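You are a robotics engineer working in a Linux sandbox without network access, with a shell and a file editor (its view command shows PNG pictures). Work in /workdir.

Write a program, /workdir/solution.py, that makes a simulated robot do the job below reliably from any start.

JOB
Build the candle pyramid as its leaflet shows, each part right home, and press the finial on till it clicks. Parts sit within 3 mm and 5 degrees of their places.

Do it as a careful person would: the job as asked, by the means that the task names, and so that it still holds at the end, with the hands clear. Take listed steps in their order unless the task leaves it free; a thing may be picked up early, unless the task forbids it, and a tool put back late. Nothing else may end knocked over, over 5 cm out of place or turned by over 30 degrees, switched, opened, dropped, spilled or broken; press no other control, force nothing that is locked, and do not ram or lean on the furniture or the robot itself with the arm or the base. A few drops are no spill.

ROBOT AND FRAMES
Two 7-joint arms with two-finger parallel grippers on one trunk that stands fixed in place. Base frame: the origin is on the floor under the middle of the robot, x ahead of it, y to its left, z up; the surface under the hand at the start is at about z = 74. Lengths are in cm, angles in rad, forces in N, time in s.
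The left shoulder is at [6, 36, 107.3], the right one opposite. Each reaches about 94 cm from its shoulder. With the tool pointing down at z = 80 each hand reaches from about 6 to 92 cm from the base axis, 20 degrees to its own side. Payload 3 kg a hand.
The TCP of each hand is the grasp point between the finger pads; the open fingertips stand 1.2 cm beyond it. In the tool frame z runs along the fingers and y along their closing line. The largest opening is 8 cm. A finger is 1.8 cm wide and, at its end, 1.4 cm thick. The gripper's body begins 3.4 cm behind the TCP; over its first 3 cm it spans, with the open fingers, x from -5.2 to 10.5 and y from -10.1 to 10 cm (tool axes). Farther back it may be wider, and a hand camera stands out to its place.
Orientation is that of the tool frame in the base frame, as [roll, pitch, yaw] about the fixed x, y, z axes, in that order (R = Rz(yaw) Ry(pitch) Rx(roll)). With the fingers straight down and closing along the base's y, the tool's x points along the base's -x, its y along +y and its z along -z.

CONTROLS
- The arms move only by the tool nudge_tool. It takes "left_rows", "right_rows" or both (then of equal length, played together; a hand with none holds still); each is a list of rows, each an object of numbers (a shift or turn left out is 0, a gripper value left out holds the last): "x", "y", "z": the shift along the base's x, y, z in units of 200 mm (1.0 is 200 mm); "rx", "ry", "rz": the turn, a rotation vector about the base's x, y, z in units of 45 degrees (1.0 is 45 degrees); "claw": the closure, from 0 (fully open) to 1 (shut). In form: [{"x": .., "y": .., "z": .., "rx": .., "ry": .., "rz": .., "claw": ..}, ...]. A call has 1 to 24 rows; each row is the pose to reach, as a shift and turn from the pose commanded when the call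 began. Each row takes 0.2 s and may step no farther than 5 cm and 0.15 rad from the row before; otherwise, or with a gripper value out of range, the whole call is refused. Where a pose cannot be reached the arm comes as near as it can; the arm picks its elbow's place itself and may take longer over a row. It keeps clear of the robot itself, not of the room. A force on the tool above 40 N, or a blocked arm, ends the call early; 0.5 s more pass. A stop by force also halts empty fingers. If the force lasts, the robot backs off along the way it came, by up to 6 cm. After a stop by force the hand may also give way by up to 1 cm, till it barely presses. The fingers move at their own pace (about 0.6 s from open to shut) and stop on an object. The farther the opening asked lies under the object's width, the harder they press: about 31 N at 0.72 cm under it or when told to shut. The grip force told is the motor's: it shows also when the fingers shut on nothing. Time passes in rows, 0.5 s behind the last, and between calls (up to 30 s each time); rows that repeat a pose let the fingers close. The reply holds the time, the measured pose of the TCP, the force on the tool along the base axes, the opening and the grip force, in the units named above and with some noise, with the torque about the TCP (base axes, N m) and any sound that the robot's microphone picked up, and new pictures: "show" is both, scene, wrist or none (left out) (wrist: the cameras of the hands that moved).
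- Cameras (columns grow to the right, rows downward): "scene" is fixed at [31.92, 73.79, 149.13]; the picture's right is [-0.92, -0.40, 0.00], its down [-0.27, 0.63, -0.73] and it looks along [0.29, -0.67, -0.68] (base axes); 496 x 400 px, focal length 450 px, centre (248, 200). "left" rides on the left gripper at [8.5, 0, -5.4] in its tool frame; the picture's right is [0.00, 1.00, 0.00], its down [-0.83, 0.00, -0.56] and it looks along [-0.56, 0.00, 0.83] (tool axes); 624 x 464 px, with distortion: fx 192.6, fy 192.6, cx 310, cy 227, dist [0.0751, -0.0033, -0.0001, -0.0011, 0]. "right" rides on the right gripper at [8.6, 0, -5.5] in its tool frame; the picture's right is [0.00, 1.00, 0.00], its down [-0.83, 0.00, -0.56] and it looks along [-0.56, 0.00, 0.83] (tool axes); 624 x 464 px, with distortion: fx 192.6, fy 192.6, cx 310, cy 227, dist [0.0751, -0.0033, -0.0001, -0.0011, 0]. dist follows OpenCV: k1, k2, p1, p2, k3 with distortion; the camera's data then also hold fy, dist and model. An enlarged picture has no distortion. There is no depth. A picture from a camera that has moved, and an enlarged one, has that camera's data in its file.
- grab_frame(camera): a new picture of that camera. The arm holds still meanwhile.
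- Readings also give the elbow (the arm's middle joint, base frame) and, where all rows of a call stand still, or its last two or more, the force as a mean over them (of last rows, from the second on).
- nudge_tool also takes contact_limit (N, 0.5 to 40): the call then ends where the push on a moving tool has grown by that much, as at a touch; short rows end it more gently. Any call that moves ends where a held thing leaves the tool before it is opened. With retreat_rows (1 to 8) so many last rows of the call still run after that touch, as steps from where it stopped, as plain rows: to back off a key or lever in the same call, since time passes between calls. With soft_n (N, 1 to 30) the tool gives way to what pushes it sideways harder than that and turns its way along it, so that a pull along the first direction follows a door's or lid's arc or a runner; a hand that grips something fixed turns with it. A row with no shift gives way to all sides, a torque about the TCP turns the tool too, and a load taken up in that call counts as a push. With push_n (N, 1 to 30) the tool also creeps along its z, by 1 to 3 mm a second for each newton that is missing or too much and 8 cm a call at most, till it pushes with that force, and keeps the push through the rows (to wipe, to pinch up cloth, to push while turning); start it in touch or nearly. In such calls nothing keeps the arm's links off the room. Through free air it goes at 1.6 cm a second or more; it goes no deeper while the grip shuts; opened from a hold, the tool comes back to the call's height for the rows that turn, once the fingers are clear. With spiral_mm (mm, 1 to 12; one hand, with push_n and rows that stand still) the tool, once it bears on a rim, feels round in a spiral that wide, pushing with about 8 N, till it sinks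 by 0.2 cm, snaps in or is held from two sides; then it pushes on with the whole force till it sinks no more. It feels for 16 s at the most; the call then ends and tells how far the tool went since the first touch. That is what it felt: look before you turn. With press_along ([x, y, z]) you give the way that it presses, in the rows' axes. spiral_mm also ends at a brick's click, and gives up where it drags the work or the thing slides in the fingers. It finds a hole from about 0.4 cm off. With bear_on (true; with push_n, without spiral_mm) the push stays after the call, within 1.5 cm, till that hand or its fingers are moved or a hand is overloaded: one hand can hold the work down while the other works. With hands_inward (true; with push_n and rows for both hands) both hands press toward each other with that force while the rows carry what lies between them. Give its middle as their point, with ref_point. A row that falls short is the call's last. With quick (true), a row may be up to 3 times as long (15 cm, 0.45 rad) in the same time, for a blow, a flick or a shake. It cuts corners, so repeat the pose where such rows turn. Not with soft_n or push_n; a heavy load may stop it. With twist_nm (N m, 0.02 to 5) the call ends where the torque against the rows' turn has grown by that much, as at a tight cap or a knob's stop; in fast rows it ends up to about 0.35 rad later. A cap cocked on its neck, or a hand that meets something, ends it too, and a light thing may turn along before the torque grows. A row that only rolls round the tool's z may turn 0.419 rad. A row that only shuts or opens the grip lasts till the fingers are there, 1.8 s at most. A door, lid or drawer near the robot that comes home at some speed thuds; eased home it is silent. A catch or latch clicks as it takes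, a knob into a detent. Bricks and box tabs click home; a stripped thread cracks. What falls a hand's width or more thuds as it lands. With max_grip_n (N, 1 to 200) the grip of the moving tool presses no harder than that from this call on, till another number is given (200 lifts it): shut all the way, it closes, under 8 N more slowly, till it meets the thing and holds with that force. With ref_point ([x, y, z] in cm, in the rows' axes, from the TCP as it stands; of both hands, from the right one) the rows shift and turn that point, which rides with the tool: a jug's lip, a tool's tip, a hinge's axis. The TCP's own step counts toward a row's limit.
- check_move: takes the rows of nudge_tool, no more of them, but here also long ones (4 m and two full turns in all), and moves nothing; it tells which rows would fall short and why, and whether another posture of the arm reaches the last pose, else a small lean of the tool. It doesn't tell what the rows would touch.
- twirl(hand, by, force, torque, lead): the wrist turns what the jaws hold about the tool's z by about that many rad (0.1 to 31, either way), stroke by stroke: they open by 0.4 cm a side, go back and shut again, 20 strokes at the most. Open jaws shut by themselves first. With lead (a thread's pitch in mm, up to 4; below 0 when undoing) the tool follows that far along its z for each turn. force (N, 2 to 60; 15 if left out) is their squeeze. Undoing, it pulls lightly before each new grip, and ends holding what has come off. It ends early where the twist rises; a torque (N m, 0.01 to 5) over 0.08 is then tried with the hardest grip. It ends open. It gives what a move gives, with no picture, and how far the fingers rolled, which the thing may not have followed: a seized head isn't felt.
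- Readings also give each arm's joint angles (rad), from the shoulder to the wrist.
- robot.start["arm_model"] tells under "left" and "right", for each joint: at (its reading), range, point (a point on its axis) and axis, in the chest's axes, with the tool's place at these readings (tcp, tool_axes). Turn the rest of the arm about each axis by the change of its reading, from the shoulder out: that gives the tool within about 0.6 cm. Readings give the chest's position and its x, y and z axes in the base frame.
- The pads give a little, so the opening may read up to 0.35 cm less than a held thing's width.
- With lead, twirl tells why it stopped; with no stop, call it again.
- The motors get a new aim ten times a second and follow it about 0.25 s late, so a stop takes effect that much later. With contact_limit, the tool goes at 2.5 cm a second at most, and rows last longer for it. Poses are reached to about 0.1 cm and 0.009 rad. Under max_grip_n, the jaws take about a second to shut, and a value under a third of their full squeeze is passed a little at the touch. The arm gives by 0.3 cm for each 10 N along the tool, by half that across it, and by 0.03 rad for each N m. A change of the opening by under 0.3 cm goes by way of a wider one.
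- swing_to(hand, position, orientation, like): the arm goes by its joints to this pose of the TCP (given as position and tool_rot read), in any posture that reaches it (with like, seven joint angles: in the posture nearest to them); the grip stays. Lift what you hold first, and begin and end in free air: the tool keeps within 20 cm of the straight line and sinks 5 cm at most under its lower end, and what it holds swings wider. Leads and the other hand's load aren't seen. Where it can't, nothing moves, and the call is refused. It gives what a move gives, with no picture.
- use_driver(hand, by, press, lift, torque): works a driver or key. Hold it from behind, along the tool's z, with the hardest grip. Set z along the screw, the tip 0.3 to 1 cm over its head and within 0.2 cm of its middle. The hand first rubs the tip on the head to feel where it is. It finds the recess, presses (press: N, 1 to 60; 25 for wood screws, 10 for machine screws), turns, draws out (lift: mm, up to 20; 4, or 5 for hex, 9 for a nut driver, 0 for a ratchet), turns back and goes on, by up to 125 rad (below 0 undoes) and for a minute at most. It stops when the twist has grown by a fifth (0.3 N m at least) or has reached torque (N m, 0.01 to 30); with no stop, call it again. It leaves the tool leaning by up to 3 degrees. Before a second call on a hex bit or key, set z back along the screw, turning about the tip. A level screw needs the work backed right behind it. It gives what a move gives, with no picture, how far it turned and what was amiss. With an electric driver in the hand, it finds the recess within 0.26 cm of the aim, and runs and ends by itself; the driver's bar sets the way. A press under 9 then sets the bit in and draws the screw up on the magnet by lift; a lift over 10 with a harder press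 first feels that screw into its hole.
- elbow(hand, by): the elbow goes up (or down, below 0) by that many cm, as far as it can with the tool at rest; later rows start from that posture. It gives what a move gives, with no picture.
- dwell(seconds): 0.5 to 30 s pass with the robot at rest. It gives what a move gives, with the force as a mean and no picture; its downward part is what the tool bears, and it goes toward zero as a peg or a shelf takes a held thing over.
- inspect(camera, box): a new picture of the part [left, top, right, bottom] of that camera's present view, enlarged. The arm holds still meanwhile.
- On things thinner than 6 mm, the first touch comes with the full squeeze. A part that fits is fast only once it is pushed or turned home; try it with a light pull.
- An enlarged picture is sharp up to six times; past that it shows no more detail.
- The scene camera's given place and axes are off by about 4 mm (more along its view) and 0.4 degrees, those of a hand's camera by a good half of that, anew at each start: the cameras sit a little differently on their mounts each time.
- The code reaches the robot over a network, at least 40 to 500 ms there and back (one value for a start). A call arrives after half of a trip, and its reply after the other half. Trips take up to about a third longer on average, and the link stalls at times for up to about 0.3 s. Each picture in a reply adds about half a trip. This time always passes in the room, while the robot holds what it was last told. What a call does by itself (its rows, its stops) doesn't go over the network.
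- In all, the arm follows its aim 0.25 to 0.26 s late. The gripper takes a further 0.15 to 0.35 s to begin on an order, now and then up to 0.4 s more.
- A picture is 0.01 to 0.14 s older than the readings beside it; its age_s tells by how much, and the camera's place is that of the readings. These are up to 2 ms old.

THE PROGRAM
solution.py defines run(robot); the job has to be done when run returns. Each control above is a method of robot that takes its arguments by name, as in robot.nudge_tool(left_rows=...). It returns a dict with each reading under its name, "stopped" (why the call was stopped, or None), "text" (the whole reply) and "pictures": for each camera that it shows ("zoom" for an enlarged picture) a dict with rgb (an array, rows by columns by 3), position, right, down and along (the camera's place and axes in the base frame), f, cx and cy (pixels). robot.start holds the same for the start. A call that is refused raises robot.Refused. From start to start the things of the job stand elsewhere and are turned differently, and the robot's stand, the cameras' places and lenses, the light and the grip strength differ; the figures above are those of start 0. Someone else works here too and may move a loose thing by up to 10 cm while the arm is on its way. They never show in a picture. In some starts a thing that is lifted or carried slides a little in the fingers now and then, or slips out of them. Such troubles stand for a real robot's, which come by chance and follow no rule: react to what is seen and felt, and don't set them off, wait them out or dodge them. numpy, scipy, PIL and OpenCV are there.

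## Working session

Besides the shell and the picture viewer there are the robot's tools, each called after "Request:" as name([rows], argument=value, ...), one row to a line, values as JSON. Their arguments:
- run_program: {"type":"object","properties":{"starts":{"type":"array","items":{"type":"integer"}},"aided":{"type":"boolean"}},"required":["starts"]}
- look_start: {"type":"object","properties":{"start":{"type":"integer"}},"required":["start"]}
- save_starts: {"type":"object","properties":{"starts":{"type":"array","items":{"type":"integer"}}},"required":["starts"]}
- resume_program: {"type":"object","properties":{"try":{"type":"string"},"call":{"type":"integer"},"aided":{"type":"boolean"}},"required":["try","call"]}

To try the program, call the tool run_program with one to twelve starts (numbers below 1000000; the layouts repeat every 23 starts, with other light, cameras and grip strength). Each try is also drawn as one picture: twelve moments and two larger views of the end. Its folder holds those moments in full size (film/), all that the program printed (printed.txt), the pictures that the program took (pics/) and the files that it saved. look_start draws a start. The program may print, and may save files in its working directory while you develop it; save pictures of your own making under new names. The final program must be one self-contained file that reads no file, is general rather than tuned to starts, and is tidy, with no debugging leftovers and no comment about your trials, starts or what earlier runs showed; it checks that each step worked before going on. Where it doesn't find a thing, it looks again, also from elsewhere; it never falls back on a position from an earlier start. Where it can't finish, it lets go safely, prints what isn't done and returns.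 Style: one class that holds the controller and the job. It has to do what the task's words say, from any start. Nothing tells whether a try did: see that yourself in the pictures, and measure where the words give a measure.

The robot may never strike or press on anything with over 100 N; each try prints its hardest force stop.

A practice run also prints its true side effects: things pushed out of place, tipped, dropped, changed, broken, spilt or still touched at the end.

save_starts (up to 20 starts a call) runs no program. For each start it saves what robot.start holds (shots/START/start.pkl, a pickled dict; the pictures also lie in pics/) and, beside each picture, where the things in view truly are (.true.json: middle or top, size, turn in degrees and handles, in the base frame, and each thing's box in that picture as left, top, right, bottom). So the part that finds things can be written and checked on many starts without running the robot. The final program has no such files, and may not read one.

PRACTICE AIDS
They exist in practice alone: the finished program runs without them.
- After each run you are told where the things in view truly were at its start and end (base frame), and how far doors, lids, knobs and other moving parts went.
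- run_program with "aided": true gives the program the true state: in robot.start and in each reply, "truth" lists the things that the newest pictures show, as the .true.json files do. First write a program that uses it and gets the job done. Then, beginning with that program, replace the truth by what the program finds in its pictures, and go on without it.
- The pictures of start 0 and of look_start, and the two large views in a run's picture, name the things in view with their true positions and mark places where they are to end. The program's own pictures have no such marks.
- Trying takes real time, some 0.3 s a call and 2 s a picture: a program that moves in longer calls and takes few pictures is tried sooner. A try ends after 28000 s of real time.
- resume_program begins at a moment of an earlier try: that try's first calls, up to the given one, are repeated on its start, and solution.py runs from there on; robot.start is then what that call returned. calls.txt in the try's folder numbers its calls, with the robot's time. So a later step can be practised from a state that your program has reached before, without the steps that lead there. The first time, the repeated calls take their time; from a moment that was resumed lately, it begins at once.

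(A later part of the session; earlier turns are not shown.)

```bash
cd /workdir && cat src/86_job.py
```

```text
    # ------------------------------------------------------------ handling the parts
    def look_at(self, arm, thing, margin=1.0):
        return self.snap(arm, moved(thing.place, thing.kind.shape.middle), thing.kind.shape.radius + margin)

    def look_both(self, thing, margin=1.0):
        return [self.look_at(arm, thing, margin) for arm in self.arms]

    def close_on(self, move):
        """Comes down on the part and closes the jaws, level if it stands fast; tells whether it lay as planned."""
        arm, thing, kind, fast = move.arm, move.thing, move.thing.kind, self.stands_fast(move.thing)

        def aim():
            tool = shifted(thing.place @ move.aspect @ move.grip.tool, turn=move.skew * UP)
            return shifted(tool, turn=fast * np.cross(tool[:3, 1], tool[:3, 1] * (1, 1, 0)))

        planned, opening = aim(), opening_for(kind, move.skew)
        self.travel(arm, raised(planned, 7), opening)
        for height, pace in (3, 0.5), (0, 0.3):
            self.must_refit(thing, [self.look_at(arm, thing)])
            if length((aim() - planned)[:3, 3]) > 0.45 or turn_between(aim(), planned) > 0.3:
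                return False
            self.feel(arm, raised(aim(), arm.tool[2, 3] - aim()[2, 3]))
            if self.feel(arm, raised(aim(), height), pace) > 0.6:
                arm.failures.append(planned)
                raise RuntimeError(f'something is in the way of the {kind.name}')
        self.stay(arm, 2, move.grip.width - SQUEEZE)
        if not -0.35 < arm.opening - move.grip.width < 0.55:
            arm.failures.append(planned)
            self.stay(arm, 2, opening)
            raise RuntimeError(f'the fingers did not get a good hold of the {kind.name}')
        return True

    def lifts_rack(self, thing, view, height):
        """Whether the view shows the part's rack raised by that height."""
        mark_known([view], [], [(thing.kind.shape, thing.place)])
        scores = [likeness(tray.kind.key, np.array([tray.place, raised(tray.place, height)]), [view], 0.4, 400)
                  for tray in self.all_of(thing.kind.tray)]
        return any(lifted > resting + 0.25 for resting, lifted in scores)

    def fetch(self, move):
        """Picks the part up, unless it proves to lie elsewhere than planned, and measures how it is held; one
        that binds in its rack is put back. A finial that rests on its seat is first pressed where it is."""
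        arm, thing, kind = move.arm, move.thing, move.thing.kind
        self.clicked &= kind is not FINIAL
        if not self.close_on(move):
            return
        start, fast = arm.tool, self.stands_fast(thing)
        miss = moved(inverse(thing.place @ move.aspect @ move.grip.tool), start[:3, 3]) * (1, 0, 1)
        hold = (move.aspect @ move.grip.tool if kind.key else move.grip.tool) @ pose(miss)
        arm.load, arm.grip = thing, Record(tool=hold, width=move.grip.width, cost=0)
        thing.seat, thing.aside, self.turns = None, move.aside, 0
        if kind is FINIAL and any(length((seat - thing.place)[:3, 3]) < 1 for seat in self.seat_places(kind)):
            self.press(arm, self.seat_places(kind)[0])
            if not self.clicked:
                self.feel(arm, raised(start, 0.5), 0.14)
        if self.leaves_finial(arm):
            return
        self.move(arm, raised(start, 3.5), 0.7)
        view = self.look_at(arm, thing)
        if fast and self.lifts_rack(thing, view, 3.5):
            arm.failures.append(start)
            self.feel(arm, start)
            self.let_go(arm, thing.place)
            raise RuntimeError(f'the {kind.name} binds in its rack')
        self.must_refit(thing, [view])

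    def shove(self, move):
        """Leads the turntable or a tray through the move's places without lifting it."""
        arm, thing = move.arm, move.thing
        if self.close_on(move):
            motions = move.places @ inverse(move.places[0])
            self.drawn |= thing.kind is VANE_TRAY
            self.turns += 1
            if not self.follow(arm, motions @ arm.tool):
                raise RuntimeError(f'the {thing.kind.name} could not be led all the way')
            for other in [part for part in self.loose(*STEPS) if lies_on(part, thing)] + [thing]:
                self.relocate(other, motions[-1] @ other.place)
            self.stay(arm, 2, thing.kind.opening)
            self.feel(arm, raised(arm.tool, 6))
            self.must_refit(thing, [self.look_at(arm, thing)])

    def clings(self, arm, thing):
        """Whether the part has gone along with one of the opened fingers."""
        gap = arm.tool[:3, 1] * (arm.opening - arm.grip.width) / 2
        places = np.array([shifted(thing.place, side * gap) for side in (0, 1, -1)])
        scores = likeness(thing.kind.shape, places, [self.look_at(arm, thing)], 0.15, 200)
        return scores[1:].max() > max(1.15 * scores[0], 0.15)

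    def let_go(self, arm, place):
        """Leaves the part at the place and rises; if it clings to a finger, it is first gripped and let go anew."""
        thing, arm.load = arm.load, None
        thing.place = place
        self.stay(arm, 2, thing.kind.opening)
        for _ in range(3):
            if not self.clings(arm, thing):
                break
            self.stay(arm, 2, arm.grip.width - SQUEEZE)
            self.stay(arm, 2, thing.kind.opening)
        self.feel(arm, raised(arm.tool, 5))

    def leaves_finial(self, arm):
        """Lets go of a held finial that has clicked on, as all that spins now hangs from it; tells whether it did."""
        thing = arm.load
        if not (thing and thing.kind is FINIAL and self.clicked):
            return False
        if self.height_over(arm, self.carrier(FINIAL).place @ FINIAL.seats[0]) > 0.2:
            self.feel(arm, raised(arm.tool, -4), 0.14)
        self.let_go(arm, thing.place)
        self.review([thing], [self.look_at(arm, thing)])
        return True

    def bring(self, arm, place, pace=0.5, play=0.02):
        """Moves the held part towards the place till it touches; turns it only if it is off by more than the play."""
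        if turn_between(place, arm.load.place) < play:
            place = shifted(arm.load.place, (place - arm.load.place)[:3, 3])
        return self.feel(arm, place @ arm.grip.tool, pace)

    def lay_down(self, move):
        arm, thing = move.arm, move.thing
        self.travel(arm, raised(move.goal @ arm.grip.tool, 3))
        self.must_refit(thing, [self.look_at(arm, thing)])
        if turn_between(move.goal, thing.place) > 0.25:
            return
        if self.bring(arm, raised(move.goal, 1.5)) > 0.5:
            raise RuntimeError(f'something is in the way of the {thing.kind.name}')
        self.bring(arm, raised(move.goal, -1), 0.2)
        self.let_go(arm, move.rest if thing.kind is VANE else righted(thing.kind, thing.place))
        self.must_refit(thing, [self.look_at(arm, thing, 2)])

    def watch(self, arm, goal):
        """Brings the other hand's camera to where it sees the held part go into its seat."""
        kind, tool = arm.load.kind, goal @ arm.grip.tool
        tools = np.array([arm.tool, raised(tool, kind.depth + 5), tool])
        hover = raised(goal, kind.depth + 0.5)
        sights = np.vstack([moved(place, polar(1.3, np.arange(6) * np.pi / 3, 0.3)) for place in (goal, hover)])
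        bodies = self.bodies(arm.load) + hand_bodies(hover @ arm.grip.tool, arm.opening)
        self.take_post(self.other(arm), hover[:3, 3], [(tool @ arm.lens.mount)[:3, 3]],
                       all_balls(arm, tools, solve_arm(arm, tools)[0]), sights, bodies)

    def height_over(self, arm, goal):
        return moved(inverse(goal), arm.load.place[:3, 3])[2]

    def seat_views(self, kind, goal):
        """Pictures from both hands of a seat and of a part over it, wide enough to show how its carrier has spun."""
        carrier = self.carrier(kind)
        if carrier.kind is TURNTABLE and kind is not HUB:
            return self.snap_both(moved(carrier.place, 3 * UP), 7)
        return self.snap_both(moved(goal, (kind.depth + 0.5) * UP), min(kind.shape.radius, 5) + 1)

    def measure_over_seat(self, arm, goal):
        """Measures the held part and the carrier of its seat, each by itself and then against each other."""
        thing, carrier = arm.load, self.carrier(arm.load.kind)
        views = self.seat_views(thing.kind, goal)
        self.must_refit(carrier, views, goal)
        self.must_refit(thing, views)
        shape, members = self.measured(carrier)
        bodies = [Record(shape=shape, place=carrier.place, about=goal,
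                         spreads=FLAT if carrier.kind is BASE else SEATED),
                  Record(shape=thing.kind.shape, place=thing.place, about=arm.tool, spreads=HELD)]
        register(*views[::-arm.side], bodies, self.bodies(thing, *members))
        self.relocate(carrier, bodies[0].place)
        self.relocate(thing, bodies[1].place)

    def insert(self, arm, seat):
        """Lowers the held part into its seat: as measured, then beside that, and at last feeling round for it.
        Tells whether it is in; it is lifted clear if the seat has moved off or the part has swung in the fingers."""
        thing, kind = arm.load, arm.load.kind
        carrier, entered = self.carrier(kind), min(kind.depth - 0.45, 0.8)

        def goal(height=0.0, beside=(0, 0)):
            return seated_pose(kind, carrier.place @ seat, thing.place) @ pose((*beside, height))

        def swung():
            return turn_between(goal(), thing.place) > 0.25

        for beside, spiral in PROBES:
            if self.bring(arm, goal(kind.depth + 0.6)) > 1:
                break
            self.measure_over_seat(arm, goal())
            if length((goal(kind.depth + 0.6) - thing.place)[:3, 3]) < 1.2:
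                self.bring(arm, goal(kind.depth + 0.35, beside))
                self.bring(arm, goal(-0.3, beside), 0.14, np.inf)
                if spiral and self.height_over(arm, goal()) > entered:
                    down = -goal()[:3, 2]
                    self.stay(arm, 4, push_n=8, spiral_mm=spiral, press_along=down.tolist())
                    self.feel(arm, shifted(arm.tool, (self.height_over(arm, goal()) + 0.3) * down), 0.14)
                if self.height_over(arm, goal()) < entered:
                    self.must_refit(thing, self.seat_views(kind, goal()))
                if self.height_over(arm, goal()) < entered and not swung() or kind is FINIAL and self.clicked:
                    return True
                self.feel(arm, raised(arm.tool, kind.depth + 0.4 - self.height_over(arm, goal())))
            if length((goal(kind.depth + 0.6) - thing.place)[:3, 3]) > 1.2 or swung():
                self.feel(arm, raised(arm.tool, 3))
                return False
        arm.failures.append(goal() @ arm.grip.tool)
        raise RuntimeError(f'the {kind.name} would not go in')

    def press(self, arm, goal):
        """Presses the part home, harder and harder: the finial till it clicks, another till it is down."""
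        finial = arm.load.kind is FINIAL
        for force in (8, 14, 22) if finial else (8,):
            if not (self.clicked if finial else self.height_over(arm, goal) < 0.2):
                self.move(arm, shifted(arm.tool, -(0.4 + force / 15) * goal[:3, 2]), 0.14, contact_limit=force)

    def seat(self, move):
        """Carries the held part to its seat, sets it in, and looks whether it sits right home."""
        arm, thing, kind = move.arm, move.thing, move.thing.kind
        carrier = self.carrier(kind)
        seat = inverse(carrier.place) @ move.goal
        self.travel(arm, raised(move.goal @ arm.grip.tool, kind.depth + 3.5))
        self.watch(arm, move.goal)
        self.must_refit(thing, self.look_both(thing))
        self.must_refit(carrier, self.look_both(carrier, 1 if carrier.kind is not HUB else 6))
        goal = seated_pose(kind, carrier.place @ seat, thing.place)
        if length((goal - move.goal)[:3, 3]) > 1 or turn_between(goal, thing.place) > 0.25:
            return
        self.bring(arm, raised(goal, thing.place[2, 3] - goal[2, 3]))
        if not self.insert(arm, seat):
            self.leaves_finial(arm)
            return
        self.press(arm, carrier.place @ seat)
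        self.let_go(arm, thing.place)
        views = self.snap_both(moved(goal, kind.shape.middle), max(kind.shape.radius + 2, 8 * bool(carrier.kind.key)))
        thing.seat = move.seat
        self.must_refit(carrier, views, goal)
        self.relocate(thing, seated_pose(kind, carrier.place @ seat, thing.place))
        if kind.key:
            self.find_spin(thing, views)
        thing.seat = None
        self.must_refit(thing, views)
        self.note_seat(thing)
        if thing.seat is None:
            self.review([carrier, thing], views + self.side_views(goal[2, 3] - self.ground + 1, 9))

    # ------------------------------------------------------------ the job
    def due(self):
        """The kinds of part that aren't all home, in the leaflet's order."""
        return [kind for kind in STEPS if self.free_seats(kind)]

    def choose(self):
        """The next move. Where there is none, the map of the unknown things, which errs high, is pared down, and
        at last the jaws may swing any part round."""
        due = self.due()
        for self.stuck in False, False, False, True:
            move = self.next_move([kind for kind in due if kind.number == due[0].number])
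            if move.cost < np.inf:
                return move
            self.clutter = np.maximum(cv2.erode(self.clutter, disc(0.5)) - 1, np.float32(self.ground))
        raise RuntimeError(f'no grip brings the {due[0].name} home')

    def advance(self):
        """Makes the next move, and keeps the trail of the tool's poses since a part last came home."""
        move = self.choose()
        if hasattr(move, 'places'):
            self.shove(move)
            return
        move.arm.trail += [move.thing.place @ move.aspect @ move.grip.tool, move.goal @ move.grip.tool]
        if not move.arm.load:
            self.fetch(move)
        elif move.seat is None:
            self.lay_down(move)
        else:
            self.seat(move)
        if move.thing.seat is not None:
            for arm in self.arms:
                arm.trail = []

    def set_down(self, arm):
        """Lowers what the hand holds onto an open spot near by, by feel alone, and lets go."""
        thing, shape = arm.load, arm.load.kind.shape
        ways = MAP_SPOTS - moved(thing.place, shape.middle)[:2]
        space = np.minimum(open_space(self.heights(), self.table, self.centre()), shape.radius + 2)
        scores = space - 0.1 * length(ways) - 0.05 * length(MAP_SPOTS - arm.points[1, :2])
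        self.attempt(self.travel, arm, shifted(arm.tool, (*ways.reshape(-1, 2)[scores.argmax()], 0)))
        self.feel(arm, raised(arm.tool, self.ground - arm.tool[2, 3]))
        self.let_go(arm, thing.place)
        self.forget(thing)

    def free_hand(self, arm):
        """Lifts the hand off what it may touch, and lays down what it holds."""
        if not self.leaves_finial(arm) and arm.tool[2, 3] < self.ground + 24:
            self.feel(arm, within_reach(arm, raised(arm.tool, 4)[None])[0])
        if arm.load:
            move = self.move_aside(arm.load)
            if move.cost < np.inf:
                self.attempt(self.lay_down, move)
        if arm.load:
            self.set_down(arm)

    def attempt(self, action, *arguments):
        """Carries out the action; tells whether that went without a setback."""
        try:
            action(*arguments)
        except Exception as trouble:
            print(f'Setback: {trouble}')
            return False
        return True

    def work(self):
        """Looks the table over, from elsewhere too if parts are missing, and goes through the steps that are left."""
        self.survey()
        if self.surveys == 1 and any(self.missing(kind) for kind in STEPS):
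            self.survey()
        while self.due() and self.moves < MOST_MOVES:
            self.moves += 1
            self.advance()
            if not self.due():
                self.review([thing for thing in self.in_order() if thing.seat is not None], self.side_views(9, 12))

    def build(self):
        """Does the job; after a setback it frees its hands and carries on from what it then finds."""
        for _ in range(MOST_SETBACKS):
            if self.attempt(self.work):
                break
            for arm in self.arms:
                self.attempt(self.free_hand, arm)
        self.finish()

    def finish(self):
        """Lays down what is still held, takes the hands clear and says what is left undone."""
        for action, arm in itertools.product((self.free_hand, self.park), self.arms):
            self.attempt(action, arm)
        undone = ', '.join(kind.name for kind in self.due())
        print(f'Not done: {undone}.' if undone else 'The pyramid is built.')


def run(robot):
    Builder(robot).build()
```

```bash
cd /workdir && cat src/80_builder.py
```

```text
# ---------------------------------------------------------------- the controller and the job
# How far a fit may shift (cm) and turn (rad) a thing.
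FLAT, LOOSE = (1, 1, .05, .003, .003, .1), (.5, .5, .2, .1, .1, .2)
SEATED, HELD = (.2, .2, .05, .015, .015, .06), (.3, .1, .3, .03, .15, .03)
FOUND, SURE = 0.3, 0.55     # the score of a fit that counts, and of one that needs no second search
HIDDEN = 0.5                # the share of one full view below which a thing counts as hidden
EASY, HANDY = 11, 6         # the cost of a move, and of taking a part, that needs no alternative
REGRIP, AWKWARD = 6, 7      # the cost of laying a part down on the way, and of a grip that does not suit its lie
TURNING = 2.5               # the cost of turning the turntable
DRAW = 3.8                  # how far (cm) the vanes' tray may be drawn nearer
MOST_MOVES, MOST_SETBACKS, MOST_TURNS, MOST_RAKES = 120, 14, 2, 8
# The tries at setting a part in: how far (cm) beside its seat as measured, and how wide (mm) it feels round.
PROBES = [((0, 0), 0)] * 3 + [(beside, 0) for beside in circle(0.14, 4)] + [((0, 0), 3), ((0, 0), 5)]
TOUCH = 5                   # the force (N) that ends a careful move
SAG = 0.05                  # how far (rad) a vane hangs down by the play of its peg
SQUEEZE = 0.55              # by how much (cm) the opening asked of the jaws lies under a held part's width


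class Builder:
    """Moves the arms, keeps track of the things on the table and builds the pyramid."""

    def __init__(self, robot):
        self.robot = robot
        self.arms = [make_arm(name, robot.start) for name in ('left', 'right')]
        self.things, self.surveys, self.moves, self.turns, self.rakes = [], 0, 0, 0, 0
        self.calibrated = self.drawn = self.clicked = self.stuck = False
        self.ground, self.table = TABLE_HEIGHT, np.ones(MAP_SHAPE, bool)
        self.clutter = np.full(MAP_SHAPE, TABLE_HEIGHT + 20, np.float32)
        self.read(robot.start)

    # ------------------------------------------------------------ what is known
    def other(self, arm):
        return self.arms[arm is self.arms[0]]

    def all_of(self, *kinds):
        return [thing for thing in self.things if any(thing.kind is kind for kind in kinds)]

    def loose(self, *kinds):
        return [thing for thing in self.all_of(*kinds) if thing.seat is None]

    def riders(self, carrier):
        return [thing for thing in self.things if thing.kind.carrier is carrier.kind and thing.seat is not None]

    def carrier(self, kind):
        return self.all_of(kind.carrier)[0]

    def holder(self, thing):
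        return next((arm for arm in self.arms if arm.load is thing), None)

    def centre(self):
        return self.all_of(BASE)[0].place[:3, 3]

    def bodies(self, *without):
        return [(thing.kind.shape, thing.place) for thing in self.things if not any(thing is w for w in without)]

    def measured(self, thing):
        """The shape by which a thing is measured, and the things in it: the hub hides under its vanes' stems."""
        vanes = [rider for rider in self.riders(thing) if rider.kind is VANE]
        return with_vanes(thing.kind.shape, [SOCKETS[vane.seat] for vane in vanes]), [thing, *vanes]

    def heights(self, *without):
        """The height map of all that isn't held."""
        return np.maximum(self.clutter, height_map(self.bodies(*without, *[a.load for a in self.arms]), self.ground))

    def room(self, *without):
        return make_room(self.heights(*without))

    # ------------------------------------------------------------ moving
    def read(self, reply):
        for sound in re.findall('snap|click|pop', reply.get('text', '').partition('heard:')[2]):
            self.clicked = sound != 'pop'
        for arm in self.arms:
            arm.reading = tool_pose(arm.name, reply)
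            arm.tool = shifted(arm.reading, arm.bias + arm.shift)
            arm.joints, arm.opening = np.array(reply[f'{arm.name}_joint angles']), reply[f'{arm.name}_width']
            arm.slack = reply[f'{arm.name}_gripper_force'] < 3 or arm.opening < 0.3
            if arm.load:
                arm.load.place = arm.tool @ inverse(arm.grip.tool)
        return reply

    def command(self, arm, steps, opening=None, **options):
        """One call with rows of a shift (cm) and a turn (rad) each; notices when a held part comes loose."""
        claw = {} if opening is None else {'claw': 1 - opening / FULL_OPENING}
        steps = steps / np.repeat([20, np.pi / 4], 3)
        rows = [dict(zip(('x', 'y', 'z', 'rx', 'ry', 'rz'), step), **claw) for step in steps.tolist()]
        reply = self.read(self.robot.nudge_tool(**{f'{arm.name}_rows': rows}, **options))
        for hand in self.arms:
            if hand.load and (hand.slack or 'left the tool' in str(reply['stopped'])):
                self.secure(hand)
        return reply

    def secure(self, arm):
        """Shuts the jaws further on a part that has come loose in them, if it is still there."""
        thing, arm.load = arm.load, None
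        self.stay(arm, 2, max(arm.opening - SQUEEZE, 0))
        if arm.slack:
            self.forget(thing)
            raise RuntimeError(f'the {thing.kind.name} slipped out of the fingers')
        arm.load = thing

    def stay(self, arm, rows, opening=None, **options):
        return self.command(arm, np.zeros((rows, 6)), opening, **options)

    def nudge(self, arm, poses, opening=None, **options):
        """Leads the tool through the poses in one call. The arm lands a little off at random, so only half of
        its last small miss is made up for."""
        steps = np.c_[poses[:, :3, 3] - arm.tool[:3, 3] + arm.play, turn_of(poses @ inverse(arm.tool))]
        reply = self.command(arm, steps, opening, **options)
        miss = arm.tool[:3, 3] - poses[-1, :3, 3]
        arm.play = 0.5 * miss * (length(miss) < 0.2 and not reply['stopped'])
        return reply

    def follow(self, arm, poses, opening=None, **options):
        """Leads the tool through any number of poses, or up to a touch that was asked for; tells whether it could."""
        skip = 1
        while len(poses):
            poses = np.concatenate([paced(np.array([arm.tool, poses[0]]), 4.5), poses[1:]])
            rows = poses[:24]
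            if self.nudge(arm, rows, opening, **options)['stopped']:
                if 'contact_limit' in options:
                    return True
                raise RuntimeError(f'the {arm.name} arm was stopped on its way')
            misses = length(rows[:, :3, 3] - arm.tool[:3, 3]) + 10 * turn_between(rows, arm.tool)
            if misses[-1] < 2.5:
                poses = poses[24:]
            elif skip > 4:
                return False
            else:
                poses, skip = poses[min(misses.argmin() + 1 + skip, len(poses) - 1):], 2 * skip
        return True

    def move(self, arm, target, pace, **options):
        if not self.follow(arm, paced(np.array([arm.tool, target]), pace), **options):
            raise RuntimeError(f'the {arm.name} arm fell short of its aim')

    def feel(self, arm, target, pace=0.5):
        """Moves the tool towards the target till it touches something; tells how far (cm) it stays short."""
        self.move(arm, target, pace, contact_limit=TOUCH)
        return length(arm.tool[:3, 3] - target[:3, 3])

    def balls(self, arm):
        return all_balls(arm, arm.tool[None], arm.joints[None])

    def travel(self, arm, target, opening=None, ask_way=True):
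        """Takes the tool over the things to the target, or to as near above it as leaves room all round; where
        it doesn't get there, the other arm makes way. A shoulder that has turned over is first righted up high."""
        if ask_way and not arm.load and planned_posture(arm)[1] > np.pi / 2:
            self.park(arm)
        room, other = self.room(), self.other(arm)
        points = np.vstack([finger_skin(max(arm.opening, opening or 0)), BODY_SKIN])
        if arm.load:
            points = np.vstack([points, moved(inverse(arm.grip.tool), skin(arm.load.kind.shape, 0.8))])
        ways = []
        for path in routes(arm, target, points, room, low=bool(arm.load)):
            joints, strain = solve_arm(arm, path)
            balls = all_balls(arm, path, joints)
            gaps = ball_gaps(balls, self.balls(other))
            blocked = gaps.min() < min(1.5, gaps[0] - 0.5)
            cost = length(np.diff(path[:, :3, 3], axis=0)).sum() / 15 + np.minimum(strain, 30).mean() + 4 * blocked
            cost += np.sum(headroom(room.arm[1], balls[:, len(HAND_BALLS):]) < 0)
            cost += np.sum(headroom(room.travel, spread_over(path, points)) < -1)
            if arm.load:
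                spots = path[:, :3, 3]
                cost += np.mean(spots[:, 2]) / 3 + 8 * np.mean(~height_at(self.table, spots))
                cost += 8 * np.mean(length((spots - self.centre())[:, :2]) < 13)
            ways.append(Record(cost=cost, path=path, blocked=blocked))
        way = min(ways, key=cost_of)
        poses = paced(np.concatenate([[arm.tool], way.path]), 2.6 if arm.load else 3.5)
        arrived = not (way.blocked and ask_way) and self.follow(arm, poses, opening)
        self.straighten(arm, headroom(room.travel, moved(arm.tool, points)))
        if not arrived:
            if not ask_way:
                raise RuntimeError(f'the {arm.name} arm fell short of its aim')
            self.park(other)
            self.travel(arm, target, opening, False)

    def straighten(self, arm, clearance):
        """Brings the arm back to the posture that its moves are planned for, if it has strayed from it."""
        joints, stray = planned_posture(arm)
        if stray > 0.3:
            if clearance > 4 + 6 * stray and not arm.load:
                with contextlib.suppress(self.robot.Refused):
                    self.read(self.robot.swing_to(
                        hand=arm.name, position=arm.reading[:3, 3].tolist(), like=joints.tolist(),
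                        orientation=Rotation.from_matrix(arm.reading[:3, :3]).as_euler('xyz').tolist()))
                    return
            self.read(self.robot.elbow(hand=arm.name, by=30))

    def park(self, arm):
        self.travel(arm, pointing((46, 42 * arm.side, self.ground + 32)), ask_way=False)

    # ------------------------------------------------------------ looking
    def snap(self, arm, point, radius):
        """An enlarged picture of the ball round the point from the arm's camera."""
        lens = arm.lens
        local = moved(inverse(arm.tool @ lens.mount), point)
        depth = max(local[2], 1)
        rays = np.clip(local[:2] / depth + np.outer([-1, 1], lens.size / lens.size[1] * radius / depth), -1.6, 1.6)
        squares = np.square(rays.mean(0)).sum()
        corners = lens.centre + lens.f * rays * (1 + lens.dist[0] * squares + lens.dist[1] * squares ** 2)
        half = np.maximum(np.ptp(corners, axis=0), lens.size / 6) / 2
        box = np.clip(corners.mean(0), 20, lens.size - 20) + np.outer([-1, 1], half)
        reply = self.robot.inspect(camera=arm.name, box=np.clip(box, 0, lens.size).astype(int).ravel().tolist())
        picture = reply['pictures']['zoom']
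        view = Record(arm=arm, reading=arm.reading, given=camera_pose(picture), f=picture['f'],
                      centre=np.array([picture['cx'], picture['cy']]), codes=None, ridges=None, surface=None,
                      image=cv2.GaussianBlur(np.uint8(picture['rgb']), (0, 0), 0.8),
                      hands=[body for a in self.arms for body in hand_bodies(a.tool, a.opening)])
        view.place = shifted(view.given @ arm.correction, arm.shift)
        mark_known([view], [])
        return view

    def snap_both(self, point, radius):
        return [self.snap(arm, point, radius) for arm in self.arms]

    def sound(self, point):
        """A picture from above the point that also holds, from a second one beside it, the heights that it shows."""
        arm = self.arms[bool(point[1] < 0)]
        self.travel(arm, pointing((*point[:2], self.ground + 26)))
        view = self.snap(arm, point, 16)
        self.move(arm, shifted(arm.tool, (0, -5 * arm.side, 0)), 2.5)
        view.surface = surface_heights(view, self.snap(arm, point, 16), self.ground)
        return view

    def overview(self):
        """Pictures of the whole table from above; each survey takes them from other places."""
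        views, swerve = [], (0, -0.9, 0.9)[self.surveys % 3]
        self.surveys += 1
        for arm in self.arms:
            for x, y in (54, 16), (80, 14), (78, 42), (54, 46):
                spot = np.array([x + 3 * swerve, y * arm.side - 4 * swerve, self.ground])
                self.travel(arm, pointing(spot + 33 * UP, swerve * arm.side), None if arm.load else FULL_OPENING)
                views.append(self.snap(arm, spot + 3 * UP, 22))
        return views

    def side_views(self, height, radius):
        """Pictures from four sides of the ball at that height over the base."""
        point = self.centre() + height * UP
        views, eyes = [], [point + UP]
        for arm in self.arms * 2:
            self.take_post(arm, point, eyes, self.balls(self.other(arm)))
            views.append(self.snap(arm, point, radius))
            eyes.append(views[-1].place[:3, 3])
        return views

    def take_post(self, arm, point, eyes, keep_off, sights=np.zeros((0, 3)), bodies=()):
        """Brings the arm's camera to where it sees the point across the other eyes' lines of sight, with little
        of the sights hidden by the bodies, and stays clear of the balls; tells whether there is such a place."""
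        room, points = self.room(), np.vstack([finger_skin(FULL_OPENING), BODY_SKIN])
        tools = np.concatenate([[arm.tool], viewpoints(point, (25, 34, 44), (20, 34, 50))])
        joints, costs = solve_arm(arm, tools)
        balls, cameras = all_balls(arm, tools, joints), tools @ arm.lens.mount
        gaps, lines = ball_gaps(balls, keep_off), point - cameras[:, :3, 3]
        rays = np.einsum('ni,nij->nj', unit(lines), cameras[:, :3, :3])
        costs += 4 * ((unit(lines) @ unit(point - np.array(eyes)).T) ** 4).sum(1) + length(lines) / 15
        costs += 3 * np.square(np.maximum(0, 1 - gaps / 14)) + 0.25 * np.abs(joints - arm.joints).max(1)
        costs[1:] += 0.7
        costs[(gaps < 3) | (rays[:, 2] < 0.72) | (rays[:, 1] > 0.1) | (rays[:, 1] < -0.55)
              | (headroom(room.travel, spread_over(tools, points)) < 0)
              | (headroom(room.arm[1], balls[:, len(HAND_BALLS):]) < 0)] = np.inf
        best, least = None, np.inf
        for k in np.argsort(costs)[:40]:
            if costs[k] < least:
                cost = costs[k] + 5 * hidden(sights, cameras[k, :3, 3], bodies).sum() / max(len(sights), 1)
                best, least = (k, cost) if cost < least else (best, least)
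        if best:
            self.travel(arm, tools[best], FULL_OPENING)
        return best is not None
```

```bash
cd /workdir && cat src/60_plans.py
```

```text
# ---------------------------------------------------------------- the leaflet's steps, grips and routes
LEANS = np.radians([0, *np.outer([6, 12, 18, 24, 30, 38, 46, 55, 65, 77, 90], [1, -1]).flat])
PAD_SPOTS = [((0, 0, .35), 0), ((0, 0, .75), .4), ((.4, 0, .8), 3), ((-.4, 0, .8), 3)]    # with the cost of each
ROUND = [(spin(k * np.pi / 12), 0) for k in range(24)]
ENDS = [(np.eye(4), 0), (spin(np.pi), 0)]
FLIPPED = [(pose((0, 0, 13.69), (0, np.pi, 0)) @ turn, .01) for turn, _ in ROUND]
# The jaws roll a vane's square stem flat if it is off by little; beyond that they may wedge it or roll it over.
ROLLED = [(stem_roll(angle), 20 * angle ** 2 if abs(angle) < .4 else 7)
          for angle in np.radians([0, *np.outer([4, 9, 15, 21, 30, 40], [1, -1]).flat])]
SLIDES = np.array([np.eye(4)] + [pose((x, 0, z), (0, swing, 0)) for x, z, swing in itertools.product(
    np.linspace(-1.2, 1.2, 9), np.linspace(-.9, .9, 7), np.linspace(-.42, .42, 13))])
ALIKE = 0.05                    # the highest cost of an aspect for a part in a rack or a seat
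PATIENCE = 6                    # how many poses an arm may try without bringing a part home before it shuns them
SKEWS = (.45, -.45, .85, -.85)  # by how much (rad) the closing jaws may swing a lying part round
ON_TIP = pose(turn=(0, 1.25, 0))    # stood on its tip like this and let go, a vane falls face up
ON_RIM = pose(turn=(0, .3, 0))      # stood on its foot's rim like this and let go, a figure rocks upright
FAR, STROKE = 80, 6             # from where (cm from the shoulders) a part lies far out, and how far it is raked
RACK_GRIP = Record(tool=pointing((0, 10, 2.6)), width=2.4, cost=0)
VANE_TRAY.opening, VANE_TRAY.aspects = 4.0, np.array([
    pose((x, 10, 0), (0, 0, yaw)) @ pose((0, -10, 0)) for x in np.linspace(-13, 13, 11) for yaw in (0, np.pi)])


def make_step(kind, number, carrier, seats, depth, holds, opening, aspects=ROUND, lean=0.0, rolls=(0,)):
    """Adds to a kind of part: its step's number in the leaflet; its seats on its carrier and how deep it sinks in
    there; its holds as (x, z, width), the best first; the jaws' opening for it; the motions that leave it alike
    to the jaws, each with a cost; the best lean of the tool, and its rolls about the part's x axis."""
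    vars(kind).update(number=number, carrier=carrier, seats=seats, depth=depth, holds=holds, opening=opening, lean=lean,
                      rolls=rolls, grips=None, aspects=np.array([aspect for aspect, _ in aspects]),
                      aspect_costs=np.array([cost for _, cost in aspects]))
    return kind


STEPS = [
    make_step(TURNTABLE, 2, BASE, [pose((0, 0, BASE_TOP + .19))], 2.8,
              [(0, 13.55, 1.2), (0, 11, 1.2), (0, 8, 1.2)], 3.2),
    make_step(TREE, 3, TURNTABLE, PEGS[:1], 1.12, [(0, 1.58, 2.98)], 4.2, lean=.52),
    make_step(TOADSTOOL, 3, TURNTABLE, PEGS[1:2], 1.12, [(0, 3.25, 2.89), (0, 1.1, 2.2)], 4.2, lean=.52),
    make_step(ACORN, 3, TURNTABLE, PEGS[2:], 1.12, [(0, 2.45, 2.76)], 4.1, lean=.52),
    make_step(CANDLE, 4, BASE, [pose(cup) @ pose((0, 0, .2)) for cup in CUPS], 1.4,
              [(0, 4.4, 1.39), (0, 5.2, 1.39), (0, 3.6, 1.39)], 3),
    make_step(PILLAR, 5, BASE, [pose((x, 0, BASE_TOP - 1.34)) for x in (-7.8, 7.8)], 1.34,
              [(0, 11.5, 1.77), (0, 7.5, 1.79)], 3.4, ROUND + FLIPPED),
    make_step(BAR, 6, BASE, [pose((0, 0, BASE_TOP + 11.01))], 3.3, [(4, .69, 2.4), (5, .69, 2.4), (4, 1.38, 2.4)], 3.8,
              ENDS),
    make_step(HUB, 7, TURNTABLE, [pose((0, 0, SHAFT_TOP))], 2.9, [(0, .9, 5.79)], 7.4),
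    make_step(VANE, 8, HUB, SOCKETS, 1.29, [(2.1, .575, 1.16)], 2.3, ROLLED, rolls=np.arange(4) * np.pi / 2),
    make_step(FINIAL, 9, HUB, [pose((0, 0, HUB_TOP))], 1.1, [(0, 2.1, 2.2), (0, 1.7, 2.2)], 3.5)]


def cost_of(choice):
    return choice.cost


def is_round(kind):
    """Whether the part may sit on its seat turned any way about its axis."""
    return len(kind.aspects) >= len(ROUND)


def grips_of(kind):
    """The tool's poses in the part's frame at which only the pads touch it, the best first."""
    if kind.grips is None:
        points, kind.grips = skin(kind.shape, 0.3), []
        for (rank, (x, z, width)), roll, yaw, lean, (spot, cost) in itertools.product(
                enumerate(kind.holds), kind.rolls, (0,) if is_round(kind) else (0, np.pi), LEANS, PAD_SPOTS):
            tool = pose((x, 0, z), (roll, 0, 0)) @ pointing((0, 0, 0), yaw, lean) @ inverse(pose(spot))
            local = moved(inverse(tool), points)
            if (all(shape_distance(FINGER, moved(inverse(p), local)).min() > -0.1 for p in finger_places(width))
                    and all(shape_distance(shape, local).min() > 0.25 for shape in (PALM, FITTINGS))):
                cost += 0.8 * rank + 1.5 * abs(lean - kind.lean) + 1.6 * bool(roll)
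                kind.grips.append(Record(tool=tool, width=width, cost=cost))
        kind.grips.sort(key=cost_of)
    return kind.grips


def make_room(heights):
    """The heights that fingers and palm keep above at three grades of ease, and those for travel and the arm."""
    def widened(radius, margin):
        return cv2.dilate(heights, disc(radius)) + margin

    wide = arm = heights
    for inner in np.arange(0, LINK, 0.5):
        wide = cv2.dilate(wide, disc(0.5))
        arm = np.maximum(arm, wide + np.float32(np.sqrt(LINK ** 2 - inner ** 2)))
    return Record(fingers=[widened(.25, -.25), widened(.5, -.05), widened(1, .15)], travel=widened(3, 2.5),
                  body=[widened(.75, .3), widened(1.25, .6), widened(2.25, 1)], arm=[arm, cv2.dilate(arm, disc(2)) + 1])


def headroom(heights, points):
    return (points[..., 2] - height_at(heights, points)).min(-1)


def ease_of(maps, tools, points):
    """How many of the maps the points keep above, for each tool pose."""
    grades = np.zeros(len(tools), int)
    for first in range(0, len(tools), 200):
        spread = spread_over(tools[first:first + 200].astype(np.float32), points)
        cells = cells_of(spread)
        grades[first:first + 200] = sum((spread[..., 2] > heights[cells]).all(1) for heights in maps)
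    return grades


def reach_costs(arms, room, tools, opening):
    """For each arm, the cost of coming down on each of the tool poses from above."""
    shape, tools = tools.shape[:-2], tools.reshape(-1, 4, 4)
    costs = np.full((len(arms), len(tools)), np.inf)
    index = np.flatnonzero((tools[:, 2, 2] < 0.1) & (np.abs(tools[:, 2, 1]) < 0.55))
    ease = ease_of(room.fingers, tools[index], np.float32(finger_skin(opening)))
    index, ease = index[ease > 0], ease[ease > 0]
    ease = np.minimum(ease, ease_of(room.body, tools[index], BODY_SKIN))
    index, ease = index[ease > 0], ease[ease > 0]
    for k, arm in enumerate(arms if len(index) else ()):
        joints, strain = solve_arm(arm, tools[index])
        high = np.isfinite(strain) & (joints[:, 3] < 1.2)
        strain[high] = np.maximum(strain[high], solve_arm(arm, pose(7 * UP) @ tools[index[high]])[1])
        balls = arm_balls(arm, joints)
        free = sum(headroom(heights, balls) > 0 for heights in room.arm)
        costs[k, index] = strain + np.array([0, 4, 1.2, 0])[ease] + np.array([np.inf, 3, 0])[free]
        for failed in arm.failures + arm.trail[:-PATIENCE]:
            costs[k] += 3 * np.exp(-length(tools[:, :3, 3] - failed[:3, 3]) / 3 - turn_between(tools, failed) / 0.6)
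    return costs.reshape(len(arms), *shape)


def opening_for(kind, skew):
    return kind.opening + 3 * abs(skew)


def handling(arms, room, kind, places, grips, most=np.inf, skew=0.0):
    """By arm, pose of the part and grip: the least cost of having the hand there, turned by the skew about the
    vertical, and the aspect that gives it, out of those that cost the most or less."""
    index = np.flatnonzero(kind.aspect_costs <= most)
    tools = np.array(places)[:, None, None] @ kind.aspects[index, None] @ np.array([grip.tool for grip in grips])
    tools[..., :3, :3] = spin(skew)[:3, :3] @ tools[..., :3, :3]
    costs = reach_costs(arms, room, tools, opening_for(kind, skew)) + kind.aspect_costs[index, None]
    return costs.min(2), index[costs.argmin(2)]


def free_skews(kind, place, heights):
    """The skews through which a lying part can swing about its hold without meeting anything."""
    pivot, points = moved(place, np.array([kind.holds[0][0], 0, kind.holds[0][1]])), moved(place, skin(kind.shape, 0.5))
    return [skew for skew in SKEWS
            if all(headroom(heights, pivot + moved(spin(share * skew), points - pivot)) > -0.4 for share in (0.5, 1))]


def lies_on(thing, tray):
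    return shape_distance(tray.kind.shape, moved(inverse(tray.place) @ thing.place, thing.kind.shape.hull)).min() < 0.2


def is_wedged(arm):
    """Whether the jaws hold a vane's stem by its edges."""
    return arm.load.kind is VANE and arm.opening > VANE.holds[0][2] + 0.12


def places_in_jaws(arm):
    """The poses into which the held part may have slid and swung between the pads, the expected one first; the
    jaws may also have rolled a vane either way."""
    places = [arm.load.place]
    if arm.load.kind is VANE:
        _, y, z = arm.tool[:3, 1] @ places[0][:3, :3]
        nearest = wrapped(np.arctan2(z, y) + np.pi / 4 * is_wedged(arm), np.pi / 2)
        places = [places[0] @ stem_roll(nearest + k * np.pi / 2) for k in (0, -1, 1)]
    return (arm.tool @ SLIDES[:, None] @ inverse(arm.tool) @ places).reshape(-1, 4, 4)


def open_space(heights, table, centre):
    """For each cell that is neither near the centre nor behind it, how far the low and level ground reaches round."""
    level = cv2.morphologyEx(heights, cv2.MORPH_GRADIENT, np.ones((3, 3))) < 0.1
    level &= table & (heights < heights.min() + TRAY_TOP + 0.3)
    space = MAP_CELL * cv2.distanceTransform(np.uint8(level), cv2.DIST_L2, 5)
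    return space * (length(np.minimum(MAP_SPOTS - centre[:2], (0, np.inf))) >= 18)


def resting_places(thing, heights, table, centre):
    """Poses in which the part can be laid down on open spots."""
    kind, space = thing.kind, open_space(heights, table, centre)
    spots, places = MAP_SPOTS[::5, ::5].reshape(-1, 2), []
    rests = kind.rests[kind is PILLAR or kind is VANE:]
    if kind is VANE and thing.place[2, 2] < -0.5:
        rests.append(ON_TIP)
    if kind.number == TREE.number and thing.place[2, 2] < 0.9:
        rests.append(ON_RIM)
    for rest in rests:
        for k in range(1 if is_round(kind) and abs(rest[2, 2]) > 0.99 else 8):
            attitude = spin(k * np.pi / 4) @ rest @ pose(-kind.shape.middle)
            points = moved(attitude, np.vstack([kind.shape.hull[::4], skin(kind.shape, 1.5)]))
            gaps = height_at(space, spots[:, None] + points[:, :2]).min(1) - 3 * (rest is ON_TIP)
            scores = np.where(gaps > 1, np.minimum(gaps, 5), -np.inf)
            for i in {np.argmax(scores - 0.12 * length(spots - (60, y))) for y in (30, 0, -30) if gaps.max() > 1}:
                height = height_at(heights, spots[i]) - moved(attitude, kind.shape.hull)[:, 2].min()
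                places.append(shifted(attitude, (*spots[i], height)))
    return places


def remoteness(arm, thing):
    """How far the part lies from below the arm's shoulder."""
    return length((moved(thing.place, thing.kind.shape.middle) - arm.points[1])[:2])


def strokes(arm, thing, heights):
    """The ways in which the foot of a slanting pillar can push the part over level ground towards the arm: each
    with the pillar's first pose, its shift, that of the part, and a cost."""
    middle, points = moved(thing.place, thing.kind.shape.middle), moved(thing.place, skin(thing.kind.shape, 0.5))
    own, level = cv2.dilate(height_map([(thing.kind.shape, thing.place)], 0), disc(0.8)), height_at(heights, middle)
    outward = np.arctan2(*(middle - arm.points[1])[1::-1])
    backs, shares = np.arange(1, 9, 0.5), np.linspace(0, 1, 12)[:, None, None]
    for swerve, yaw, slant in itertools.product(np.linspace(-1.2, 1.2, 7), (-0.25, 0, 0.25), (0.75, 0.95)):
        way = -polar(1, outward + swerve)
        place = pose((*middle[:2], level + 0.45), (outward + yaw) * UP) @ pose(turn=(0, -slant, 0))
        rod = moved(place, skin(PILLAR.shape, 0.5))
        back = backs[headroom(own, rod - backs[:, None, None] * way) < 0].max(initial=1) + 0.5
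        if (headroom(heights, rod + ((back + STROKE) * shares - back) * way).min() > -0.4
                and height_at(heights, points + (STROKE + 1) * shares * way).max() < level + 0.5):
            yield Record(place=shifted(place, -back * way), sweep=(back + STROKE - 1) * way, push=STROKE * way,
                         cost=8 * (1 - np.cos(swerve)) + back)


def righted(kind, place):
    """The pose in which a part ends when it is let go at the place; a figure on its foot's rim rocks upright."""
    if kind.number != TREE.number or place[2, 2] < 0.9:
        return place
    return raised(levelled(place), moved(place, kind.shape.hull)[:, 2].min() - place[2, 3])


def all_balls(arm, tools, joints):
    """Centres of the balls that cover the hand and the arm, for each tool pose."""
    return np.concatenate([spread_over(tools, HAND_BALLS), arm_balls(arm, joints)], 1)


def ball_gaps(balls, others):
    """For each set of balls, its gap to the other balls."""
    return length(balls[:, :, None] - others.reshape(-1, 3)).min((1, 2)) - 2 * BALL


def routes(arm, target, points, room, low):
    """Ways from the tool's pose to above the target, straight and bowed, that keep its points over the things."""
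    start, share = arm.tool, np.linspace(0, 1, 30)
    ends = solve_arm(arm, np.array([start, target]))[0]
    ends[0, 6] = arm.joints[6] + wrapped(ends[0, 6] - arm.joints[6])
    tools = arm_chain(arm, ends[0] + share[:, None] * (ends[1] - ends[0]))[0]
    errors = turn_of(np.array([start @ inverse(tools[0]), target @ inverse(tools[-1])]))
    tools[:, :3, :3] = Rotation.from_rotvec(np.c_[1 - share, share] @ errors).as_matrix() @ tools[:, :3, :3]
    way = target[:3, 3] - start[:3, 3]
    for bow in (0, .2, -.2, .4, -.4, .6, -.6):
        path = tools.copy()
        path[:, :3, 3] = start[:3, 3] + np.outer(share, way) + np.outer(np.sin(np.pi * share), bow * np.cross(UP, way))
        if low:
            path[:-1, 2, 3] = min(start[2, 3], target[2, 3])
        needed = path[:, 2, 3] - np.minimum(headroom(room.travel, spread_over(path, points)) - 2 * (not low), 0)
        needed[1:-1] = np.max([needed[:-2], needed[1:-1], needed[2:]], 0)
        path[:, 2, 3] = np.minimum(np.maximum.accumulate(needed), np.maximum.accumulate(needed[::-1])[::-1])
        yield within_reach(arm, path)


def paced(path, pace):
    """Poses along a path, each at most the pace (cm) and an eighth of a radian from the one before."""
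    spans = np.maximum(length(np.diff(path[:, :3, 3], axis=0)) / pace, turn_between(path[1:], path[:-1]) / 0.125)
    times = np.r_[0, np.cumsum(spans + 1e-6)]
    steps = np.linspace(0, times[-1], int(times[-1]) + 2)[1:]
    poses = np.tile(np.eye(4), (len(steps), 1, 1))
    poses[:, :3, :3] = Slerp(times, Rotation.from_matrix(path[:, :3, :3]))(steps).as_matrix()
    poses[:, :3, 3] = np.transpose([np.interp(steps, times, path[:, k, 3]) for k in range(3)])
    return poses


def viewpoints(point, distances, elevations):
    """Tool poses from which the hand's camera sees the point clear of the fingers."""
    tools = []
    for distance, elevation, azimuth, (dip, swerve) in itertools.product(
            distances, np.radians(elevations), np.arange(16) * np.pi / 8, [(.2, 0), (.5, 0), (.25, .5), (.25, -.5)]):
        tool = pointing(point + distance * polar(np.cos(elevation), azimuth, np.sin(elevation)),
                        azimuth + np.pi + swerve, CAMERA_PITCH + dip - elevation)
        tools.append(tool @ pose(-CAMERA))
    return np.array(tools)


def nearest_alike(kind, place, expected):
    """Of the poses in which the thing looks as it does at the place, the one nearest to the expected one."""
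    turn = heading(inverse(place) @ expected)
    return place @ spin(turn - wrapped(turn, kind.period)) if kind.period else place


def seated_pose(kind, seat, place):
    """The pose on the seat for a part that is now at the place; a round one keeps its spin."""
    if not is_round(kind):
        return seat
    return shifted(levelled(place, seat[:3, 2]), seat[:3, 3] - place[:3, 3])
```

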